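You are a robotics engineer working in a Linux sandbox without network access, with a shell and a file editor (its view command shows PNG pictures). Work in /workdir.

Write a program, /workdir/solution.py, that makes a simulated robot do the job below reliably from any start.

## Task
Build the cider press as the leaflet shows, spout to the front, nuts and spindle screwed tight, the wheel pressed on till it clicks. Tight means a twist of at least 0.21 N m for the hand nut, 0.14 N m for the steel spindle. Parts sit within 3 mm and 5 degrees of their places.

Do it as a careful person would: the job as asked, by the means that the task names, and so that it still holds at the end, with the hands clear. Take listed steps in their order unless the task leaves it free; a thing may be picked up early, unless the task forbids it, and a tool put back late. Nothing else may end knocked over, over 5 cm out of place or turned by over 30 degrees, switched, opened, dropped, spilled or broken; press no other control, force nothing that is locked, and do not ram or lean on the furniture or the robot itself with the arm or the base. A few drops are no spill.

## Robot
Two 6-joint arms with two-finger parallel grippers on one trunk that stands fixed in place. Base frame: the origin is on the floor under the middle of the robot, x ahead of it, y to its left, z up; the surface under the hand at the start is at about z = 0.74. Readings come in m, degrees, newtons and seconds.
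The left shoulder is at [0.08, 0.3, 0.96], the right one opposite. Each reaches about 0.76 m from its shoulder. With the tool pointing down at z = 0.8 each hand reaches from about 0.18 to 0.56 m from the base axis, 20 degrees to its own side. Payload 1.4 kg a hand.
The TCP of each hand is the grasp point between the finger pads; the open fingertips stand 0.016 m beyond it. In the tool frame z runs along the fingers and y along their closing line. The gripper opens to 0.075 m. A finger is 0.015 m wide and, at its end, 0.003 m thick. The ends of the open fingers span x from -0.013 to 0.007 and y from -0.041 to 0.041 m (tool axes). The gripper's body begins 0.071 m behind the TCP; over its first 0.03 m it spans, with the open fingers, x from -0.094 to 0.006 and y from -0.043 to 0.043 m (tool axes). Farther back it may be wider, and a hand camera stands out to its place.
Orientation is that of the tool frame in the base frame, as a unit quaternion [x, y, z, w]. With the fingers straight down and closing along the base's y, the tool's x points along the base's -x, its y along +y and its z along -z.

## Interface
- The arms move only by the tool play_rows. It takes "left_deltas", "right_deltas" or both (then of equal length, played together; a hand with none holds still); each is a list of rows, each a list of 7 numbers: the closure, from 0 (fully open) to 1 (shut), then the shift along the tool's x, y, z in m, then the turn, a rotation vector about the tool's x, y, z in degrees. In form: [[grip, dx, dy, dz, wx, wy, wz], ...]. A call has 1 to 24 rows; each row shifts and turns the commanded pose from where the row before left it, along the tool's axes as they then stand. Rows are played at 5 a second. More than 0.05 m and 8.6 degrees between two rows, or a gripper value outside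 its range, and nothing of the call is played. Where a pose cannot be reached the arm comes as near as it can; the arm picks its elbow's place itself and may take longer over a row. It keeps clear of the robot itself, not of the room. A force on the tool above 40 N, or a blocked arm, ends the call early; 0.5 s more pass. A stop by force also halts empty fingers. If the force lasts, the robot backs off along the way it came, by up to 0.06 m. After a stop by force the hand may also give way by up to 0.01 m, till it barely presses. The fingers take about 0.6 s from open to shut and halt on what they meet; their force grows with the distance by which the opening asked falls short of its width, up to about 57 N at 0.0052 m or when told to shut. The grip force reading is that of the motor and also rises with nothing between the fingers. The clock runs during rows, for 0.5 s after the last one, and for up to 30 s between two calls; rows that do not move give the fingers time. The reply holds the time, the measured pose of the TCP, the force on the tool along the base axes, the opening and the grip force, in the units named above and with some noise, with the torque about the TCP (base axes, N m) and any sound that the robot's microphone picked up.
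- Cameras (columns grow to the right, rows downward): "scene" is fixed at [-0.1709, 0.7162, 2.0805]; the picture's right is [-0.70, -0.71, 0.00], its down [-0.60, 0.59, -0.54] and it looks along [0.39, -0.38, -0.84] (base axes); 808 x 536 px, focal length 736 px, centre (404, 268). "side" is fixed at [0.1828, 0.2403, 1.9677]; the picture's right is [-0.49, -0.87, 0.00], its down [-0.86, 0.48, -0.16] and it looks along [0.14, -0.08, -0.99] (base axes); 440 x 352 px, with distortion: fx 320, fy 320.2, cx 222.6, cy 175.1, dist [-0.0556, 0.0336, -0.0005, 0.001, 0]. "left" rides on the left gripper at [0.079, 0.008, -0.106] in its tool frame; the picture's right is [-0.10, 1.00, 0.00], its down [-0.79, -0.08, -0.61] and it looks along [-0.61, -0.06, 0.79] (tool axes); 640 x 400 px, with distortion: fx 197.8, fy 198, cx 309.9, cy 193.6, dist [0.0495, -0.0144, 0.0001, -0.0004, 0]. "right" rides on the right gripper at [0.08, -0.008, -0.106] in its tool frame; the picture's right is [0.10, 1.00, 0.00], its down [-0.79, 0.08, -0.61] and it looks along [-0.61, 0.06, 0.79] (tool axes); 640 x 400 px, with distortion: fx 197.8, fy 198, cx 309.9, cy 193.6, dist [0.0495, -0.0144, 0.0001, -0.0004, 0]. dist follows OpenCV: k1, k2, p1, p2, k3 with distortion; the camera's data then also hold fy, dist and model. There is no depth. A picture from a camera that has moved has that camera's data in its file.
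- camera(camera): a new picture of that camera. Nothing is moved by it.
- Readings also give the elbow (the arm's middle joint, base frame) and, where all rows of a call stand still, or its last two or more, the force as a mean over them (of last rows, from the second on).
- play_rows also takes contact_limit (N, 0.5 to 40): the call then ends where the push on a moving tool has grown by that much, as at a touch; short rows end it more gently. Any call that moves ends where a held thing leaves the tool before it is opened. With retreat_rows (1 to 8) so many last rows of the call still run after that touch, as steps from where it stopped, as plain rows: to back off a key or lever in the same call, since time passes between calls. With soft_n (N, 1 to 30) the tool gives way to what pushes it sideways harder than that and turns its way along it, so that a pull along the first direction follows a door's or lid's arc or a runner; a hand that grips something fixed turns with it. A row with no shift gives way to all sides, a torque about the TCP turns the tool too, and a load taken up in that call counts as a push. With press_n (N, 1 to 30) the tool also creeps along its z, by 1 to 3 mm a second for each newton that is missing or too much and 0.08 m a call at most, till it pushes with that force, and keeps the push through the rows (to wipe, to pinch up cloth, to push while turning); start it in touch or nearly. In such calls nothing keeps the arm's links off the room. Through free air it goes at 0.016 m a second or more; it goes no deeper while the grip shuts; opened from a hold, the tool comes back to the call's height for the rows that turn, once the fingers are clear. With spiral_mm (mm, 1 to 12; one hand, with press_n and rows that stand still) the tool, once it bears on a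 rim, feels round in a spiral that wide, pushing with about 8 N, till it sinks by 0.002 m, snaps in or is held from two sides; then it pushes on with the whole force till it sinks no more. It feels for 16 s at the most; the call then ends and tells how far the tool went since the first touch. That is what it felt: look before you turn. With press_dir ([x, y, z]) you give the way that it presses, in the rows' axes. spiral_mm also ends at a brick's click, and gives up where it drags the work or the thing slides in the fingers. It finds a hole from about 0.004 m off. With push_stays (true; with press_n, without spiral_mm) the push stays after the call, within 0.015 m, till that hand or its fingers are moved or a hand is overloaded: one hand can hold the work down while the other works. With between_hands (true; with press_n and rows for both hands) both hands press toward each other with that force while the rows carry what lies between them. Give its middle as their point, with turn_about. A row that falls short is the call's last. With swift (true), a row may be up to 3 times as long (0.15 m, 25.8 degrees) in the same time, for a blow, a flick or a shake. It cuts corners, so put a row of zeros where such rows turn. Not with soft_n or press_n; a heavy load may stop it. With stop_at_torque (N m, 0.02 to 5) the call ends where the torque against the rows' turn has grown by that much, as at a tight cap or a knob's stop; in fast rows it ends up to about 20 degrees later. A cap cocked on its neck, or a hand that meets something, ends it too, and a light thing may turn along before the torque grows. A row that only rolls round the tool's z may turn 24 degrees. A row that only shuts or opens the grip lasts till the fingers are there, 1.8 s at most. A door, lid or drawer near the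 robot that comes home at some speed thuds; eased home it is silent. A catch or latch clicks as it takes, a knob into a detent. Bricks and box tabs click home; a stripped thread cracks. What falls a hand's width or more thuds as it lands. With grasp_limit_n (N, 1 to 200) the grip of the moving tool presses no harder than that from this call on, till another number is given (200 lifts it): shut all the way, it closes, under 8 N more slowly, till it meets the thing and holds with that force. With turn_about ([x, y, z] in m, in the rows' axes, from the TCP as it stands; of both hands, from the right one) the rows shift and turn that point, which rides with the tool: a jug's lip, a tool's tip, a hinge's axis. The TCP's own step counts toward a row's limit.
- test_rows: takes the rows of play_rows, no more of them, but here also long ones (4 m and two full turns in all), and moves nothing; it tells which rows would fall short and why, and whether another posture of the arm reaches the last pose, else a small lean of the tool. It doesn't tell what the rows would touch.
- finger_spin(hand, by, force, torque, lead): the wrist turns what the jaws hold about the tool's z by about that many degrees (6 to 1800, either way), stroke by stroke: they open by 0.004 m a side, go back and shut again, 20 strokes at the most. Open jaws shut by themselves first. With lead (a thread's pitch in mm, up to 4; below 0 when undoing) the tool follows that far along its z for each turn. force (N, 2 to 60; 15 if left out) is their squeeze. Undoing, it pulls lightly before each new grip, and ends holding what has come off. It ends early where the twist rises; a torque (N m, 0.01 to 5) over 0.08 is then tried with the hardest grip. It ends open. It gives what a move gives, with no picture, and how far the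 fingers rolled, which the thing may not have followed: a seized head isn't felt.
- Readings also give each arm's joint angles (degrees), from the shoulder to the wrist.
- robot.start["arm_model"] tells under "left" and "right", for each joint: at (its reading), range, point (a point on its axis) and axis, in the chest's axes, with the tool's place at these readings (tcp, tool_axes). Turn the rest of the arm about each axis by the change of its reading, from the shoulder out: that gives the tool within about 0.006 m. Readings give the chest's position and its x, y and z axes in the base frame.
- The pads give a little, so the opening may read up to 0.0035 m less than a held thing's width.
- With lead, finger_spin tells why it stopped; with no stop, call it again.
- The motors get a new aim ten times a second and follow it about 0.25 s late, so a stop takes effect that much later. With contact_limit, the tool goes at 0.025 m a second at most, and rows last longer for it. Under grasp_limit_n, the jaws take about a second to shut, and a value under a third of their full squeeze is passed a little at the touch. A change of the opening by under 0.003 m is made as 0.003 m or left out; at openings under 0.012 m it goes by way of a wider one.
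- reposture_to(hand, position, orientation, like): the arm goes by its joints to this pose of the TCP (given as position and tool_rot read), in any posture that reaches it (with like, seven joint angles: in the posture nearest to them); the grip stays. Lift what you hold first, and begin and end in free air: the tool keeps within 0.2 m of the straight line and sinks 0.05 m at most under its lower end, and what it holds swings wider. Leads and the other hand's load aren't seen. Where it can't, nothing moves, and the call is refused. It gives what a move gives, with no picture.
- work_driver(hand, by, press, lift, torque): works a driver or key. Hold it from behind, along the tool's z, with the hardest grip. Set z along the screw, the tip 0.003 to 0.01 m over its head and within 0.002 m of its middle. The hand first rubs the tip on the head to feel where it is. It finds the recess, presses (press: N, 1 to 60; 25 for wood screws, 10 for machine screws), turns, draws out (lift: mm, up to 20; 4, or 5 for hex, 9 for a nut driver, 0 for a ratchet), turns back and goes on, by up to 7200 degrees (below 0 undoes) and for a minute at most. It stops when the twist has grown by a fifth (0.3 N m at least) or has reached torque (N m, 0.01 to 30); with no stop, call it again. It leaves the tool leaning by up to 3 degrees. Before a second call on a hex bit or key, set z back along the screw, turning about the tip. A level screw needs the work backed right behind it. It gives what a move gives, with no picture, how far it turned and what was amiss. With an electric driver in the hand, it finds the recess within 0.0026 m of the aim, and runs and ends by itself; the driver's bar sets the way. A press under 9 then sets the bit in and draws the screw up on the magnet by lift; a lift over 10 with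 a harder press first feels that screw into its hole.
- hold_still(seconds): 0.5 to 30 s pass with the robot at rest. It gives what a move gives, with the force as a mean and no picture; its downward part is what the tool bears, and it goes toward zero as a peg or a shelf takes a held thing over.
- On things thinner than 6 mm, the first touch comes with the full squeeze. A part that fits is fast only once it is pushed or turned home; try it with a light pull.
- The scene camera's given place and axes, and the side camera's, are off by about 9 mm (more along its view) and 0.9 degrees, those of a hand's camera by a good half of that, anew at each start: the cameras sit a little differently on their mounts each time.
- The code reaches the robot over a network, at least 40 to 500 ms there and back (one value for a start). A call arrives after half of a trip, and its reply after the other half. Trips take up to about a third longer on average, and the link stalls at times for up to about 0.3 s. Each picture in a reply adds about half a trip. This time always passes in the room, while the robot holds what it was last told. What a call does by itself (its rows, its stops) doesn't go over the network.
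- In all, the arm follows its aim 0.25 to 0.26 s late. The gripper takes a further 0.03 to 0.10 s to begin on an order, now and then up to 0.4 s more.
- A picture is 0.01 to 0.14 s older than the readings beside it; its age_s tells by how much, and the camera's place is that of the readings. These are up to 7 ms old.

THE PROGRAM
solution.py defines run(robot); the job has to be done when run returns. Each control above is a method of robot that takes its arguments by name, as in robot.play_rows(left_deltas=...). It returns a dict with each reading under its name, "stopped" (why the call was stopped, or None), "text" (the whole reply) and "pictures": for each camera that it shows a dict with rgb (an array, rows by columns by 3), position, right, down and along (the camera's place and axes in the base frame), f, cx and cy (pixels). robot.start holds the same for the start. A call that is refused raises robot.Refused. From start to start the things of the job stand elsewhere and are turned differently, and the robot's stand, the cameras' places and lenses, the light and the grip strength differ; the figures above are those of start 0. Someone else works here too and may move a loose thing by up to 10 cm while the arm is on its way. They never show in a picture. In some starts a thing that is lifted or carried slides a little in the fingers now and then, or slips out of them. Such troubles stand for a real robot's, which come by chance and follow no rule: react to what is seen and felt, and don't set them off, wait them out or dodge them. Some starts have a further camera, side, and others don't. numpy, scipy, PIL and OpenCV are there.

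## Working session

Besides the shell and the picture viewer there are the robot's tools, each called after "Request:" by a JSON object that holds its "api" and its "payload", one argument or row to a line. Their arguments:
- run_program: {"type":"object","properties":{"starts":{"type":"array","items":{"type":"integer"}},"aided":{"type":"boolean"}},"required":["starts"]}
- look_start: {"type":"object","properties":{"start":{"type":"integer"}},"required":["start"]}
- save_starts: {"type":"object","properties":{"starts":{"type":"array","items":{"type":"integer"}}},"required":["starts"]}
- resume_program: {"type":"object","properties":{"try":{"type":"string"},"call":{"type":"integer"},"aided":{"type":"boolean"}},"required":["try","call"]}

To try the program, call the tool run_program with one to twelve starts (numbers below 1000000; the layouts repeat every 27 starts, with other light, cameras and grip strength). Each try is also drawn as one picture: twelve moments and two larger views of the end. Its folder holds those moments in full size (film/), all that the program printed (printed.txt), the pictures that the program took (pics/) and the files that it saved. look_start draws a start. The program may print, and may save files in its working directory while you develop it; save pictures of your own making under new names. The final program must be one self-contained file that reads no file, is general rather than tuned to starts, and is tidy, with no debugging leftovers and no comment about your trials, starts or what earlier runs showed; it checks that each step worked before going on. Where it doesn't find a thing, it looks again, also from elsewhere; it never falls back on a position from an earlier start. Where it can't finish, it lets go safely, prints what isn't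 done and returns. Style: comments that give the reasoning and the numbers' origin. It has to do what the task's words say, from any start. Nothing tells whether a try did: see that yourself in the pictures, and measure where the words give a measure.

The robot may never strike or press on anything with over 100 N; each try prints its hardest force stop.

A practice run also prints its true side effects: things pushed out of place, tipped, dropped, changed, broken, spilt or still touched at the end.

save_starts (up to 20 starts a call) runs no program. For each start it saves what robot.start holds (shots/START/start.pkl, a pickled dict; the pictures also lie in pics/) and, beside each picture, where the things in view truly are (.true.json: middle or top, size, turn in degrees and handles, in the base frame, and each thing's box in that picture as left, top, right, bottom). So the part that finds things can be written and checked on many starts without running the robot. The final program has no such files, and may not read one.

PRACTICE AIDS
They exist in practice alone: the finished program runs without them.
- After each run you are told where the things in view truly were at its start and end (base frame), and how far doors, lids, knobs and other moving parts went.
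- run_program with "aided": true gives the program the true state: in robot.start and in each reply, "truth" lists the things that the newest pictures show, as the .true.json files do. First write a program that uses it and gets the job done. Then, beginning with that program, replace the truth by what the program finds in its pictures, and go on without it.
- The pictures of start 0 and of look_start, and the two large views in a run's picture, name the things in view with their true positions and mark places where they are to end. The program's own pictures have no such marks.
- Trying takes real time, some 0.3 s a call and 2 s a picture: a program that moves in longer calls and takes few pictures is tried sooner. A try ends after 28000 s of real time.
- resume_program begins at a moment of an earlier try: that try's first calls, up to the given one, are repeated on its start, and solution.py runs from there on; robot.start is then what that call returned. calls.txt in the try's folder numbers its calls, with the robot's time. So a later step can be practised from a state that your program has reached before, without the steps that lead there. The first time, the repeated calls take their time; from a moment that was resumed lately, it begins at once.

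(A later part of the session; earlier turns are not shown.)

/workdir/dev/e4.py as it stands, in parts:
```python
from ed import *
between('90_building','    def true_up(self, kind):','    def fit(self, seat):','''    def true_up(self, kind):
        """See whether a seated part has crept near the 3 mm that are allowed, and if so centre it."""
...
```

```bash
cd /workdir/dev; sed -i "s/between('90_building',/between('90_building.py',/" e4.py; python e4.py; python build.py; sed -n 1,560p sol.py
```

```text
import collections
import contextlib
import functools
import heapq
import itertools

import cv2
import numpy as np
from scipy.optimize import linear_sum_assignment
from scipy.spatial import ConvexHull
from scipy.spatial.transform import Rotation

# --------------------------------------------------------------------------------------
# Poses.  Lengths are in m, angles in degrees, a pose is a 4 x 4 matrix or a stack of them.
# A step is a small change of pose: three shifts, then a rotation vector.
# --------------------------------------------------------------------------------------

MM = 0.001
TABLE_Z = 0.74
UP = np.array([0.0, 0.0, 1.0])


def shift(x=0.0, y=0.0, z=0.0):
    x, y, z = np.broadcast_arrays(x, y, z)
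    pose = np.zeros(x.shape + (4, 4)) + np.eye(4)
    pose[..., 0, 3], pose[..., 1, 3], pose[..., 2, 3] = x, y, z
    return pose


def _turn(angle, i, j):
    angle = np.radians(angle)
    pose = np.zeros(np.shape(angle) + (4, 4)) + np.eye(4)
    pose[..., i, i] = pose[..., j, j] = np.cos(angle)
    pose[..., j, i] = np.sin(angle)
    pose[..., i, j] = -np.sin(angle)
    return pose


def turn_x(angle):
    return _turn(angle, 1, 2)


def turn_y(angle):
    return _turn(angle, 2, 0)


def turn_z(angle):
    return _turn(angle, 0, 1)


def pose_of(rotation, place):
    pose = shift(*np.moveaxis(np.asarray(place, float), -1, 0))
    pose[..., :3, :3] = rotation.as_matrix()
    return pose


def moved(pose, by):
    """The pose shifted along the axes of the frame that it is given in."""
    return shift(*np.moveaxis(np.asarray(by, float), -1, 0)) @ pose


def scaled(pose, factor):
    """The pose with its place in another unit."""
    return moved(pose, pose[..., :3, 3] * (factor - 1))


def inverse(pose):
    back = np.zeros_like(pose) + np.eye(4)
    back[..., :3, :3] = np.swapaxes(pose[..., :3, :3], -1, -2)
    back[..., :3, 3] = -(back[..., :3, :3] @ pose[..., :3, 3:])[..., 0]
    return back


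def apply(pose, points):
    points = np.asarray(points, float)
    if pose.ndim == 2:
        return points @ pose[:3, :3].T + pose[:3, 3]
    return points @ np.swapaxes(pose[..., :3, :3], -1, -2) + pose[..., None, :3, 3]


def from_step(step):
    step = np.asarray(step, float)
    return pose_of(Rotation.from_rotvec(np.radians(step[..., 3:])), step[..., :3])


def to_step(pose):
    turn = np.degrees(Rotation.from_matrix(pose[..., :3, :3]).as_rotvec())
    return np.concatenate([pose[..., :3, 3], turn], -1)


def carry_step(pose):
    """Matrix that takes a small step in a pose's own axes to the frame that the pose is given in."""
    axes = pose[:3, :3]
    return np.block([[axes, np.radians(np.cross(pose[:3, 3], axes.T).T)], [np.zeros((3, 3)), axes]])


def yaw_of(pose):
    return np.degrees(np.arctan2(pose[..., 1, 0] - pose[..., 0, 1], pose[..., 0, 0] + pose[..., 1, 1]))


def lean_of(pose):
    """Angle between a pose's z and the z of the frame that it is given in."""
    return np.degrees(np.arccos(np.clip(pose[..., 2, 2], -1, 1)))


def wrap(angle, period=360.0):
    return (angle + period / 2) % period - period / 2


def unit(vector):
    return vector / np.maximum(np.linalg.norm(vector, axis=-1, keepdims=True), 1e-12)


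def size(vector):
    return np.linalg.norm(vector, axis=-1)


# --------------------------------------------------------------------------------------
# Shapes: unions of convex solids, each spanned through a stack of like polygons, given in mm.
# --------------------------------------------------------------------------------------

GREY, WOOD, RED, BLACK, STEEL, HIDDEN = range(6)


def polygon(sides, apothem):
    """Regular polygon with a flat facing +x."""
    angle = np.radians((np.arange(sides) + 0.5) * 360 / sides)
    return apothem / np.cos(np.pi / sides) * np.c_[np.cos(angle), np.sin(angle)]


def circle(radius, sides=20):
    return polygon(sides, radius * (1 + 2 * np.cos(np.pi / sides)) / 3)


def oblong(x0, x1, y0, y1):
    return np.array([[x1, y0], [x1, y1], [x0, y1], [x0, y0]])


def stack(levels, stuff, at=np.eye(4), smooth=False):
    """A solid through (polygon, height) pairs.  A smooth one has no creases between its sides."""
    return [(np.array([apply(at, np.c_[ring, np.full(len(ring), z)]) for ring, z in levels]) * MM, stuff, smooth)]


def solid(outline, z0, z1, stuff, at=np.eye(4), smooth=False):
    return stack([(outline, z0), (outline, z1)], stuff, at, smooth)


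def turned(profile, stuff, at=np.eye(4), sides=20):
    return stack([(circle(radius, sides), z) for radius, z in profile], stuff, at, True)


def rod(radius, z0, z1, stuff, at=np.eye(4), sides=20):
    return turned([(radius, z0), (radius, z1)], stuff, at, sides)


def board(x, y, z, bevel):
    """A piece of wood, twice x by twice y, with all its edges broken."""
    def outline(inward):
        quarter = np.array([[x - inward, y - bevel - 0.4 * inward], [x - bevel - 0.4 * inward, y - inward]])
        half = np.vstack([quarter, quarter[::-1] * [-1, 1]])
        return np.vstack([half, -half])

    return stack([(outline(bevel), 0), (outline(0), bevel), (outline(0), z - bevel), (outline(bevel), z)], WOOD, smooth=True)


def wall(profile, stuff, outline=functools.partial(polygon, 8), smooth=False):
    """A ring with this (inner radius, outer radius, height) profile, one solid for each side."""
    rings = [(outline(inner), outline(outer), z) for inner, outer, z in profile]
    return [stack([(np.array([outer[k - 1], outer[k], inner[k], inner[k - 1]]), z) for inner, outer, z in rings],
                  stuff, smooth=smooth)[0] for k in range(len(rings[0][0]))]


def hoop(inner, outer, height, stuff, sides):
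    return wall([(inner, outer, 0), (inner, outer, height)], stuff, functools.partial(circle, sides=sides), True)


class Shape:
    """Solids with their planes (to cast rays at and to keep clear of) and their edges (to find in pictures)."""

    def __init__(self, solids):
        self.solids = solids
        most = max(rings[1:, :, 0].size for rings, _, _ in solids) + 2
        self.normals = np.zeros((len(solids), most, 3))
        self.offsets = np.ones((len(solids), most))
        self.stuff = np.array([stuff for _, stuff, _ in solids])
        self.lumps = [rings.reshape(-1, 3) for rings, _, _ in solids]
        self.corners = np.vstack(self.lumps)
        self.middles = np.array([corners.mean(0) for corners in self.lumps])
        self.radii = np.array([size(corners - corners.mean(0)).max() for corners in self.lumps])
        self.middle = (self.corners.min(0) + self.corners.max(0)) / 2
        self.half = self.corners.max(0) - self.middle
        self.radius = size(self.corners - self.middle).max()
        edges, first = [], 0
        for index, (rings, _, smooth) in enumerate(solids):
            after = np.roll(rings, -1, 1)
            caps = np.cross(rings - rings[:, :1], after - rings[:, :1]).sum(1)[[0, -1]]
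            normals = unit(np.vstack([caps, *np.cross(after[1:] - rings[:-1], rings[1:] - after[:-1])]))
            centres = np.vstack([rings.mean(1)[[0, -1]], *(rings[:-1] + rings[1:] + after[:-1] + after[1:]) / 4])
            normals *= np.sign(((centres - self.middles[index]) * normals).sum(1))[:, None]
            self.normals[index, :len(normals)] = normals
            self.offsets[index, :len(normals)] = (normals * centres).sum(1)
            count = rings.shape[1]
            corner = first + np.arange(len(rings) * count).reshape(-1, count)
            side = corner[:-1] - first + 2
            below, above = np.vstack([np.zeros(count, int), side]), np.vstack([side, np.ones(count, int)])
            # Columns: two corners, the solid, two faces, and whether it shows only in outline.
            for columns in ((corner, np.roll(corner, -1, 1), index, below, above,
                             (normals[below] * normals[above]).sum(-1) > 0.5),
                            (corner[:-1], corner[1:], index, side, np.roll(side, 1, 1), smooth and count > 4)):
                edges.append(np.stack(np.broadcast_arrays(*columns), -1).reshape(-1, 6))
            first += corner.size
        self.edges = np.vstack(edges).astype(int)

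    def cast(self, origin, rays):
        """For unit rays from one origin: those that hit, with distance, stuff and normal, nearest last."""

        def passes(middles, radii, chosen):
            along = chosen @ (middles - origin).T
            return (((middles - origin) ** 2).sum(-1) - along ** 2 < radii ** 2) & (along > -radii)

        near = np.flatnonzero(passes(self.middle, self.radius, rays))
        ray, index = np.nonzero(passes(self.middles, self.radii, rays[near]))
        ray = near[ray]
        slope = np.einsum("nfi,ni->nf", self.normals[index], rays[ray])
        slope[np.abs(slope) < 1e-9] = 1e-9
        reach = (self.offsets - self.normals @ origin)[index] / slope
        enter = np.where(slope < 0, reach, -np.inf)
        face, enter = enter.argmax(1), enter.max(1)
        hits = np.flatnonzero((enter > 0) & (enter < np.where(slope > 0, reach, np.inf).min(1)))
        hits = hits[np.argsort(-enter[hits])]
        return ray[hits], enter[hits], self.stuff[index[hits]], self.normals[index[hits], face[hits]]

    def distances(self, points, within):
        """Distance of each point from the shape; infinite where it is surely over `within`."""
        found = np.full(len(points), np.inf)
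        near = np.flatnonzero((np.abs(points - self.middle) - self.half).max(1) < within)
        apart = (points[near] ** 2).sum(1)[:, None] - 2 * points[near] @ self.middles.T + (self.middles ** 2).sum(1)
        point, index = np.nonzero(apart < (self.radii + within[near, None]) ** 2)
        beyond = np.einsum("nfi,ni->nf", self.normals[index], points[near[point]]) - self.offsets[index]
        caps, sides = beyond[:, :2].max(1), beyond[:, 2:].max(1)
        np.minimum.at(found, near[point], np.where(np.minimum(caps, sides) > 0, np.hypot(caps, sides),
                                                   np.maximum(caps, sides)))
        return found

    def edges_from(self, origin):
        """Corner pairs of the edges that may show from this point."""
        facing = self.normals @ origin > self.offsets
        one, other = (facing[self.edges[:, 2], self.edges[:, k]] for k in (3, 4))
        return self.edges[np.where(self.edges[:, 5] > 0, one != other, one | other), :2]

    def cloud(self):
        """Evenly spread points of the shape, which stand for it while it is carried."""
        rng = np.random.default_rng(0)
        points = np.vstack([self.corners] + [rng.dirichlet(np.full(len(corners), 0.08), 30 + int(1e5 * r * r)) @ corners
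                                             for corners, r in zip(self.lumps, self.radii)])
        apart, chosen = size(points - self.middle) + 1, []
        while len(chosen) < 130 and apart.max() > 8 * MM:
            chosen.append(apart.argmax())
            apart = np.minimum(apart, size(points - points[chosen[-1]]))
        return points[chosen]


def gaps_to(points, scene, within):
    """Distance of each point from the nearest shape of a scene, which is a list of (shape, pose)."""
    return np.min([shape.distances(apply(inverse(pose), points), np.full(len(points), within)) for shape, pose in scene], 0)

# --------------------------------------------------------------------------------------
# The robot's build.  Link lengths and joint ranges are those of robot.start["arm_model"],
# with the joints' signs chosen alike for both arms.
# --------------------------------------------------------------------------------------

SIDE = {"left": 1, "right": -1}
LOW = np.array([-148.0, -88, 2, -88, -88, -118])
HIGH = np.array([148.0, 118, 175, 88, 88, 118])
UPPER_ARM, FOREARM = 0.264, np.hypot(0.06, 0.245)
STRAIGHT = np.degrees(np.arctan2(0.06, 0.245))
WRIST_TO_TOOL = shift(0.044, 0, 0.1663)
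LINKS = ((np.eye(4), turn_z, 2), (shift(0.02), turn_y, 1), (shift(z=UPPER_ARM), turn_y, 1),
         (shift(-0.06, 0, 0.245), turn_y, 1), (shift(z=0.074), turn_x, 0), (np.eye(4), turn_z, 2))
# The widest opening, and how far the middle of the pads lies beyond the TCP.
WIDEST, PAD = 0.075, 0.008


def shoulder(hand):
    return shift(0.06, 0.3 * SIDE[hand], 0.96)


def frames(hand, joints):
    """Poses of the six links and, last, of the tool."""
    found = [shoulder(hand)]
    for k, (link, turn, _) in enumerate(LINKS):
        found.append(found[-1] @ link @ turn(joints[..., k]))
    return found[1:] + [found[-1] @ WRIST_TO_TOOL]


def joints_for(hand, tool):
    """Joint angles with the elbow up; a pose out of reach gives an elbow beyond straight."""
    wrist = (inverse(shoulder(hand)) @ tool @ inverse(WRIST_TO_TOOL))[..., :3, 3]
    swing = np.degrees(np.arctan2(wrist[..., 1], wrist[..., 0]))
    axes = turn_z(-swing) @ tool
    pitch = np.arctan2(axes[..., 0, 2], axes[..., 2, 2]) % (2 * np.pi)
    out = np.hypot(wrist[..., 0], wrist[..., 1]) - 0.02 - 0.074 * np.sin(pitch)
    up = wrist[..., 2] - 0.074 * np.cos(pitch)
    bend = np.arccos(np.clip((out ** 2 + up ** 2 - UPPER_ARM ** 2 - FOREARM ** 2) / (2 * UPPER_ARM * FOREARM), -1, 1))
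    lift = np.degrees(np.arctan2(out, up) - np.arctan2(FOREARM * np.sin(bend), UPPER_ARM + FOREARM * np.cos(bend)))
    elbow = np.degrees(bend) + STRAIGHT
    return np.stack([swing, lift, elbow, np.degrees(pitch) - lift - elbow,
                     np.degrees(np.arcsin(np.clip(-axes[..., 1, 2], -1, 1))),
                     np.degrees(np.arctan2(axes[..., 1, 0], axes[..., 1, 1]))], -1)


def joint_axes(links):
    return (np.stack([pose[..., :3, axis] for pose, (_, _, axis) in zip(links, LINKS)], -2),
            np.stack([pose[..., :3, 3] for pose in links[:6]], -2))


def joint_torques(links, point, force, torque=(0, 0, 0)):
    """What a force at a point of the hand, and a torque on the hand, come to at each joint."""
    axes, places = joint_axes(links)
    return (axes * (np.cross(point[..., None, :] - places, force) + torque)).sum(-1)


def own_weight(links):
    """Rough torques of the arm's own weight; they only scale the bending that is calibrated."""
    total = 0
    for k, mass, middle in ((1, 1.24, (0, 0, 0.132)), (2, 0.85, (-0.054, 0, 0.12)), (3, 0.46, (-0.05, 0, 0.058)),
                            (4, 0.35, (0, 0, 0.004)), (5, 0.7, (0.005, 0, 0.08))):
        total = total + joint_torques(links, (links[k] @ (*middle, 1))[..., :3], -9.81 * mass * UP) * (np.arange(6) <= k)
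    return total


def strain(joints):
    """Cost of a posture: small in the middle of the joints' ranges, infinite where there is no room to correct."""
    room = np.minimum(joints - LOW, HIGH - joints)
    bend = joints[..., 2] - STRAIGHT
    cost = ((7 / np.maximum(room, 1)) ** 2).sum(-1) + (30 / np.maximum(bend, 1)) ** 3
    return np.where((room.min(-1) > 4) & (bend > 13), cost, np.inf)


# Sections of a finger in mm, from its outline in the hand cameras' pictures: z, the two ends in x, thickness.
FINGER = np.array([(15.5, -1.4, 2.9, 1.6), (12, -4.4, 7, 2.7), (-5.3, -17.8, 5, 7.1), (-33, -37.8, 5.4, 16.7),
                   (-47, -58, 6, 23), (-57, -92, 6, 26), (-70, -92, 6, 26)])

# Balls round the rest of the arm in mm: link (6 is the tool), middle, radius.
BALLS = np.array([(6, x, y, -84, 20) for x in (-10, -44, -78) for y in (-32, 0, 32)]
                 + [(6, -44, 0, z, 34) for z in (-115, -145, -175)]
                 + [(6, x, 0, -118, 9) for x in (0, 16, 32, 48, 64)] + [(6, 88, 0, -116, 21)]
                 + [(3, x, 0, z, 33) for x, z in ((-45, 74), (-50, 37), (0, 0))]
                 + [(2, -58, 0, z, 35) for z in (45, 85, 125, 165, 205)] + [(2, -15, 0, 0, 52)]
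                 + [(1, 0, 0, z, 42) for z in (80, 130, 180, 220)])


def balls_at(links):
    poses = np.stack(np.broadcast_arrays(*links), -3)[..., BALLS[:, 0], :3, :]
    return (poses[..., :3] @ (BALLS[:, 1:4, None] * MM))[..., 0] + poses[..., 3]


@functools.cache
def finger_points(width_mm):
    """Points on both fingers, each with the radius that covers the gaps between them."""
    points = []
    for z in (15.5, 12, 7, 1, -6, -14, -23, -33, -44, -56, -68):
        far, near, thick = (np.interp(-z, -FINGER[:, 0], FINGER[:, k]) for k in (1, 2, 3))
        for x in np.linspace(far, near, 2 + int((near - far) / (10 - 0.15 * z))):
            points += [(x, side * (width_mm / 2 + y), z, 0.05 * (16 - z)) for side in (1, -1) for y in (0, thick)]
    return np.array(points) * MM


@functools.cache
def hand_shape(width_mm):
    """The hand as its camera sees it.  The open fingers' ends have true edges; the rest only hides things."""
    solids = solid(oblong(-95, 8, -62, 62), -101, -52, HIDDEN)
    for side in (1, -1):
        at = shift(0, side * (width_mm / 2 - 0.6)) @ np.diag([1, side, 1, 1])
        for k, pair in enumerate(zip(FINGER[1:], FINGER)):
            plain = k < 3 and width_mm > 73
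            grow = 0 if plain else 1.2
            low, high = (oblong(far - grow, near + grow, -grow / 2, thick + grow) for _, far, near, thick in pair)
            solids += stack([(low, pair[0][0]), (high, pair[1][0] + grow * (k == 0))], BLACK if plain else HIDDEN, at)
    return Shape(solids)

# --------------------------------------------------------------------------------------
# The parts.  Sizes are in mm, fitted to the parts' edges in close pictures.  A part's frame
# lies in the middle of its underside, with z up as it sits in the press.
# --------------------------------------------------------------------------------------


class Grip:
    """Two opposite faces to hold a part by: their middle, the closing line (its y), width and free gap.

    The fingertips reach `past` that middle.  A grip `in_passing` only serves to hand the part on.
    """

    def __init__(self, middle, axes, width, gap=7, cost=0.0, past=7.5, in_passing=False):
        self.pose, self.depth = shift(*np.array(middle) * MM) @ axes, (FINGER[0, 0] - past) * MM
        self.width, self.opening, self.cost, self.in_passing = width * MM, (width + 2 * gap) * MM, cost, in_passing


class Kind:
    """What is known of a kind of part.

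    `turns` is how many times in a full turn it looks alike.  `rests` are the poses in which it lies on
    the table at first, the usual one foremost, and `falls` those in which it may land.  `mass` is in kg, weighed in the hand.
    """

    def __init__(self, name, solids, turns, grips=(), rests=(np.eye(4),), falls=(), mass=0.0, rise=25):
        self.name, self.shape, self.turns, self.grips, self.mass = name, Shape(solids), turns, grips, mass
        self.rise = rise * MM
        self.alike = turn_z(np.arange(turns) * 360 / turns)
        self.rests, self.falls = ([moved(pose, -UP * apply(pose, self.shape.corners)[:, 2].min()) for pose in poses]
                                  for poses in (rests, falls))


ROUND = 24
PLATE, PLATE_TOP, ROD_Y, SHOULDER_Z, ROD_TOP = (112, 148), 22, 122, 165.5, 204.8
PAN_FLOOR, BOSS_TOP, SLOT_FLOOR, RING_TOP, STAVE_TOP, RAM_TOP, BEAM_TOP = 3.6, 12, 4, 20, 100, 115.6, 22
ACROSS_X, ACROSS_Y, ACROSS_Z = turn_z(90), np.eye(4), turn_x(90)


def base_solids():
    solids = board(*PLATE, PLATE_TOP, 2)
    for side in (1, -1):
        solids += rod(8, PLATE_TOP, SHOULDER_Z, STEEL, shift(0, side * ROD_Y))
        solids += turned([(3.6, SHOULDER_Z), (3.6, ROD_TOP - 1.4), (2.4, ROD_TOP)], STEEL, shift(0, side * ROD_Y), 12)
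        solids += turned([(5, PLATE_TOP), (5, 34.7), (2.9, 38.1)], BLACK, shift(-104.5, side * 19.5), 12)
        for x in (73, -73):
            solids += turned([(7, PLATE_TOP), (7, 25.7), (4.2, 31)], BLACK, shift(x, side * 73), 12)
    return solids


def ring_solids():
    inner, slot_in, slot_out, outer = 50.5, 54.8, 66, 70.4
    solids = []
    for low, high, top in ((inner, slot_in, RING_TOP), (slot_in, slot_out, SLOT_FLOOR), (slot_out, outer, RING_TOP)):
        solids += wall([(low, high, 0), (low, high, top)], BLACK)
    end = np.array([[slot_in, 20.3], [slot_out, 20.3], polygon(8, slot_out)[0]])
    between = np.vstack([end, (end[1::-1] * [1, -1]) @ turn_z(45)[:2, :2].T])
    return solids + [solid(between, SLOT_FLOOR, RING_TOP, BLACK, turn_z(45 * k))[0] for k in range(8)]


def stave_solids(at=np.eye(4)):
    levels = ((17.5, 2.5, 0), (20, 5, 2.5), (20, 5, 93.5), (20, 3.5, STAVE_TOP))
    return stack([(oblong(-x, x, -y, y), z) for x, y, z in levels], WOOD, at)


def rack_with(slots, turns):
    return Kind("rack of staves", RACK.shape.solids + [stave_solids(slot)[0] for slot in slots], turns)


def beam_solids():
    solids = solid(oblong(-138, 138, -16, 16), 0, BEAM_TOP, RED)
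    for x, radius in ((-ROD_Y, 4), (0, 5.9), (ROD_Y, 4)):
        solids += rod(radius, -0.05, BEAM_TOP + 0.05, BLACK, shift(x), 12)
    return solids


def wheel_solids():
    solids = hoop(35, 44, 9, RED, 24) + turned([(13, 0), (13, 22.6), (12.3, 23.3)], RED)
    return solids + [solid(oblong(10, 36, -3.8, 3.8), 1, 7.2, RED, turn_z(60 * k))[0] for k in range(6)]


BASE = Kind("base", base_solids(), 1)
RACK = Kind("rack", solid(oblong(-112, 112, -46, 46), 0, 29.5, WOOD), 2)
CUP = Kind("cup", rod(28.2, 0, 7, WOOD) + rod(14, 7, 49, WOOD) + rod(8, 48.5, 49.1, HIDDEN), ROUND)
BOWL = Kind("bowl", hoop(92.3, 94.8, 23, STEEL, 48) + rod(92.7, 0, PAN_FLOOR, STEEL, sides=24)
            + stack([(polygon(8, r), z) for r, z in ((49.6, PAN_FLOOR), (49.6, 8), (47.3, BOSS_TOP))], STEEL), 8)
SPOUT = Kind("spout", [solid(oblong(-127.7, -94, *across), *upward, STEEL)[0] for across, upward in
                       (((-12.8, 12.8), (0, 3)), ((-12.8, -10.3), (3, 13)), ((10.3, 12.8), (3, 13)))], 1,
             [Grip((-122, 0, 7), ACROSS_Y, 25.6, 5, past=6)])
PAN = Kind("pan", BOWL.shape.solids + SPOUT.shape.solids, 1, mass=0.24,
           grips=[Grip(apply(turn_z(a), (93.6, 0, 16)), turn_z(a + 90), 2.2, 8) for a in range(-150, 151, 15)])
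# In the pan the ring is held higher up, where the inner finger stays over the pan's boss.
RING = Kind("ring", ring_solids(), 8, falls=[turn_x(180)], mass=0.12,
            grips=[Grip((60.4, 0, 16), ACROSS_X, 20, 5), Grip((60.4, 0, 18), ACROSS_X, 20, 5, cost=3, past=4.5)])
# A stave that goes in beside others is held so high up that the fingers pass over them.
STAVE = Kind("stave", stave_solids(), 2, rests=[turn_x(90)], mass=0.025, rise=32,
             grips=[Grip((0, 0, z), ACROSS_Y, 10, cost=cost) for z, cost in ((86, 0), (93, 0.8), (55, 1))]
             + [Grip((0, 0, 88), ACROSS_X, 40, 3.5, cost=1), Grip((0, 0, 55), ACROSS_X, 40, 3.5, cost=2),
                Grip((0, 0, 96), ACROSS_X, 40, 3, cost=2, past=4.5), Grip((0, 0, 99), ACROSS_X, 40, 3, cost=3.5, past=3.5)])
RACK_SLOTS = [shift(x, y, 8) for x in (-81, -27, 27, 81) for y in (-25, 25)]
FULL_RACK = rack_with(RACK_SLOTS, 2)
HOOP = Kind("hoop", wall([(50.4, 71.6, 0), (50.4, 71.6, 15.8), (52.1, 69.9, 17.5)], RED), 8,
            [Grip((61, 0, 12), ACROSS_X, 21.2)], mass=0.12)
RAM = Kind("ram", rod(48.5, 0, 14.8, WOOD, sides=32) + rod(14, 14.8, 107.5, WOOD) + rod(14.2, 107.5, RAM_TOP, STEEL), ROUND,
           [Grip((0, 0, 102), ACROSS_Y, 28, 8)], falls=[turn_y(108.8)], mass=0.12)
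BEAM = Kind("beam", beam_solids(), 2, falls=[turn_x(90)], mass=0.39,
            grips=[Grip((x, 0, 12.5), ACROSS_Y, 32, cost=abs(x) / 50) for x in (0, -30, 30)]
            + [Grip((x, 0, 11), ACROSS_Z, 22, 5, cost=abs(x) / 50) for x in (-18, 18, -45, 45)])
NUT = Kind("nut", rod(9.3, 0, 5.8, BLACK) + solid(polygon(8, 14.8), 5.8, 18.4, BLACK), 8,
           [Grip((0, 0, 13.5), ACROSS_X, 29.6, 8)], falls=[turn_y(90), turn_y(180)], mass=0.025)
SPINDLE = Kind("spindle", turned([(4.3, 0), (5.7, 1.5), (5.7, 50)], STEEL, sides=12) + solid(polygon(6, 13), 50, 64.5, STEEL)
               + rod(4.2, 64.5, 78.3, STEEL, sides=12), 6,
               [Grip((0, 0, 57), ACROSS_X, 26, 9), Grip((0, 0, 57), ACROSS_Y, 30, 6, cost=0.5)]
               + [Grip((0, 0, 40), turn_z(a), 11.4, 5, cost=1.0, past=4.5) for a in (0, 15, 30, 45)],
               turn_y(np.array([-81, -56])), mass=0.11)
WHEEL = Kind("wheel", wheel_solids(), 6, falls=[turn_y(156), turn_y(180)], mass=0.13,
             grips=[Grip((0, 0, 19), turn_z(a), 26) for a in (0, 15, 30, 45)]
             + [Grip(apply(turn_z(30), (39.5, 0, 7)), turn_z(120), 9, 4, cost=1, past=4, in_passing=True)])

# --------------------------------------------------------------------------------------
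# Pictures, and finding the edges of shapes in them.
# --------------------------------------------------------------------------------------


class Picture:
    """A picture with its lens.  Camera axes: x to the right, y down, z along the view."""

    def __init__(self, data):
        self.rgb, self.gains = np.ascontiguousarray(data["rgb"], np.uint8), np.ones(3, np.float32)
        self.focal = np.array([data["f"], data.get("fy", data["f"])], float)
        # The given centre counts from a pixel's corner, this program from its middle.
        self.centre = np.array([data["cx"], data["cy"]], float) - 0.5
        self.dist = np.array(data.get("dist", np.zeros(5)), float)
        self.pose = pose_of(Rotation.from_matrix(np.array([data["right"], data["down"], data["along"]]).T),
                            data["position"])

    def _bend(self, flat):
        k1, k2, p1, p2, k3 = self.dist
        x, y = flat[..., 0], flat[..., 1]
        # The polynomial holds only within the picture, whose corners lie at r2 = 3.7.
        r2 = np.minimum(x * x + y * y, 3.8)
        gain = 1 + r2 * (k1 + r2 * (k2 + r2 * k3))
        return np.stack([x * gain + 2 * p1 * x * y + p2 * (r2 + 2 * x * x),
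                         y * gain + 2 * p2 * x * y + p1 * (r2 + 2 * y * y)], -1)

    def pixels(self, points):
        """Pixels of points given in the camera's axes."""
        flat = np.clip(points[..., :2] / np.maximum(points[..., 2:], 1e-4), -20, 20)
        return self._bend(flat) * self.focal + self.centre

    def rays(self, pixels):
        bent = (np.asarray(pixels, float) - self.centre) / self.focal
        flat = bent.copy()
        for _ in range(5):
            flat += bent - self._bend(flat)
        return unit(np.concatenate([flat, np.ones_like(flat[..., :1])], -1))

    def inside(self, pixels, border=3):
        rows, columns = self.rgb.shape[:2]
        return ((pixels > border) & (pixels < np.array([columns, rows]) - 1 - border)).all(-1)

    def sample(self, pixels, layer=None):
        """The balanced colours at these pixels, or the values of a layer of the picture's size."""
        grid = pixels.reshape(len(pixels), -1, 2).astype(np.float32)
        found = cv2.remap(self.rgb if layer is None else layer, grid, None, cv2.INTER_LINEAR, borderMode=cv2.BORDER_REPLICATE)
        return found.reshape(*pixels.shape[:-1], 3) * self.gains if layer is None else found.reshape(pixels.shape[:-1])

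    def likeness(self, stuff):
        """How much each pixel looks like a stuff, from 0 to 1; for steel its brightness instead."""
        red, green, blue = (layer * gain + 0.04 for layer, gain in zip(cv2.split(self.rgb), self.gains))
        bright = (red + green + blue) / 3
        if stuff == STEEL:
            return 2.5 * np.log(bright + 0.1)

        def ramp(value, low, high):
            return np.clip((value - low) / (high - low), 0, 1)

        redness, warmth = (red - green) / red, (green - blue) / green
        if stuff == BLACK:
```

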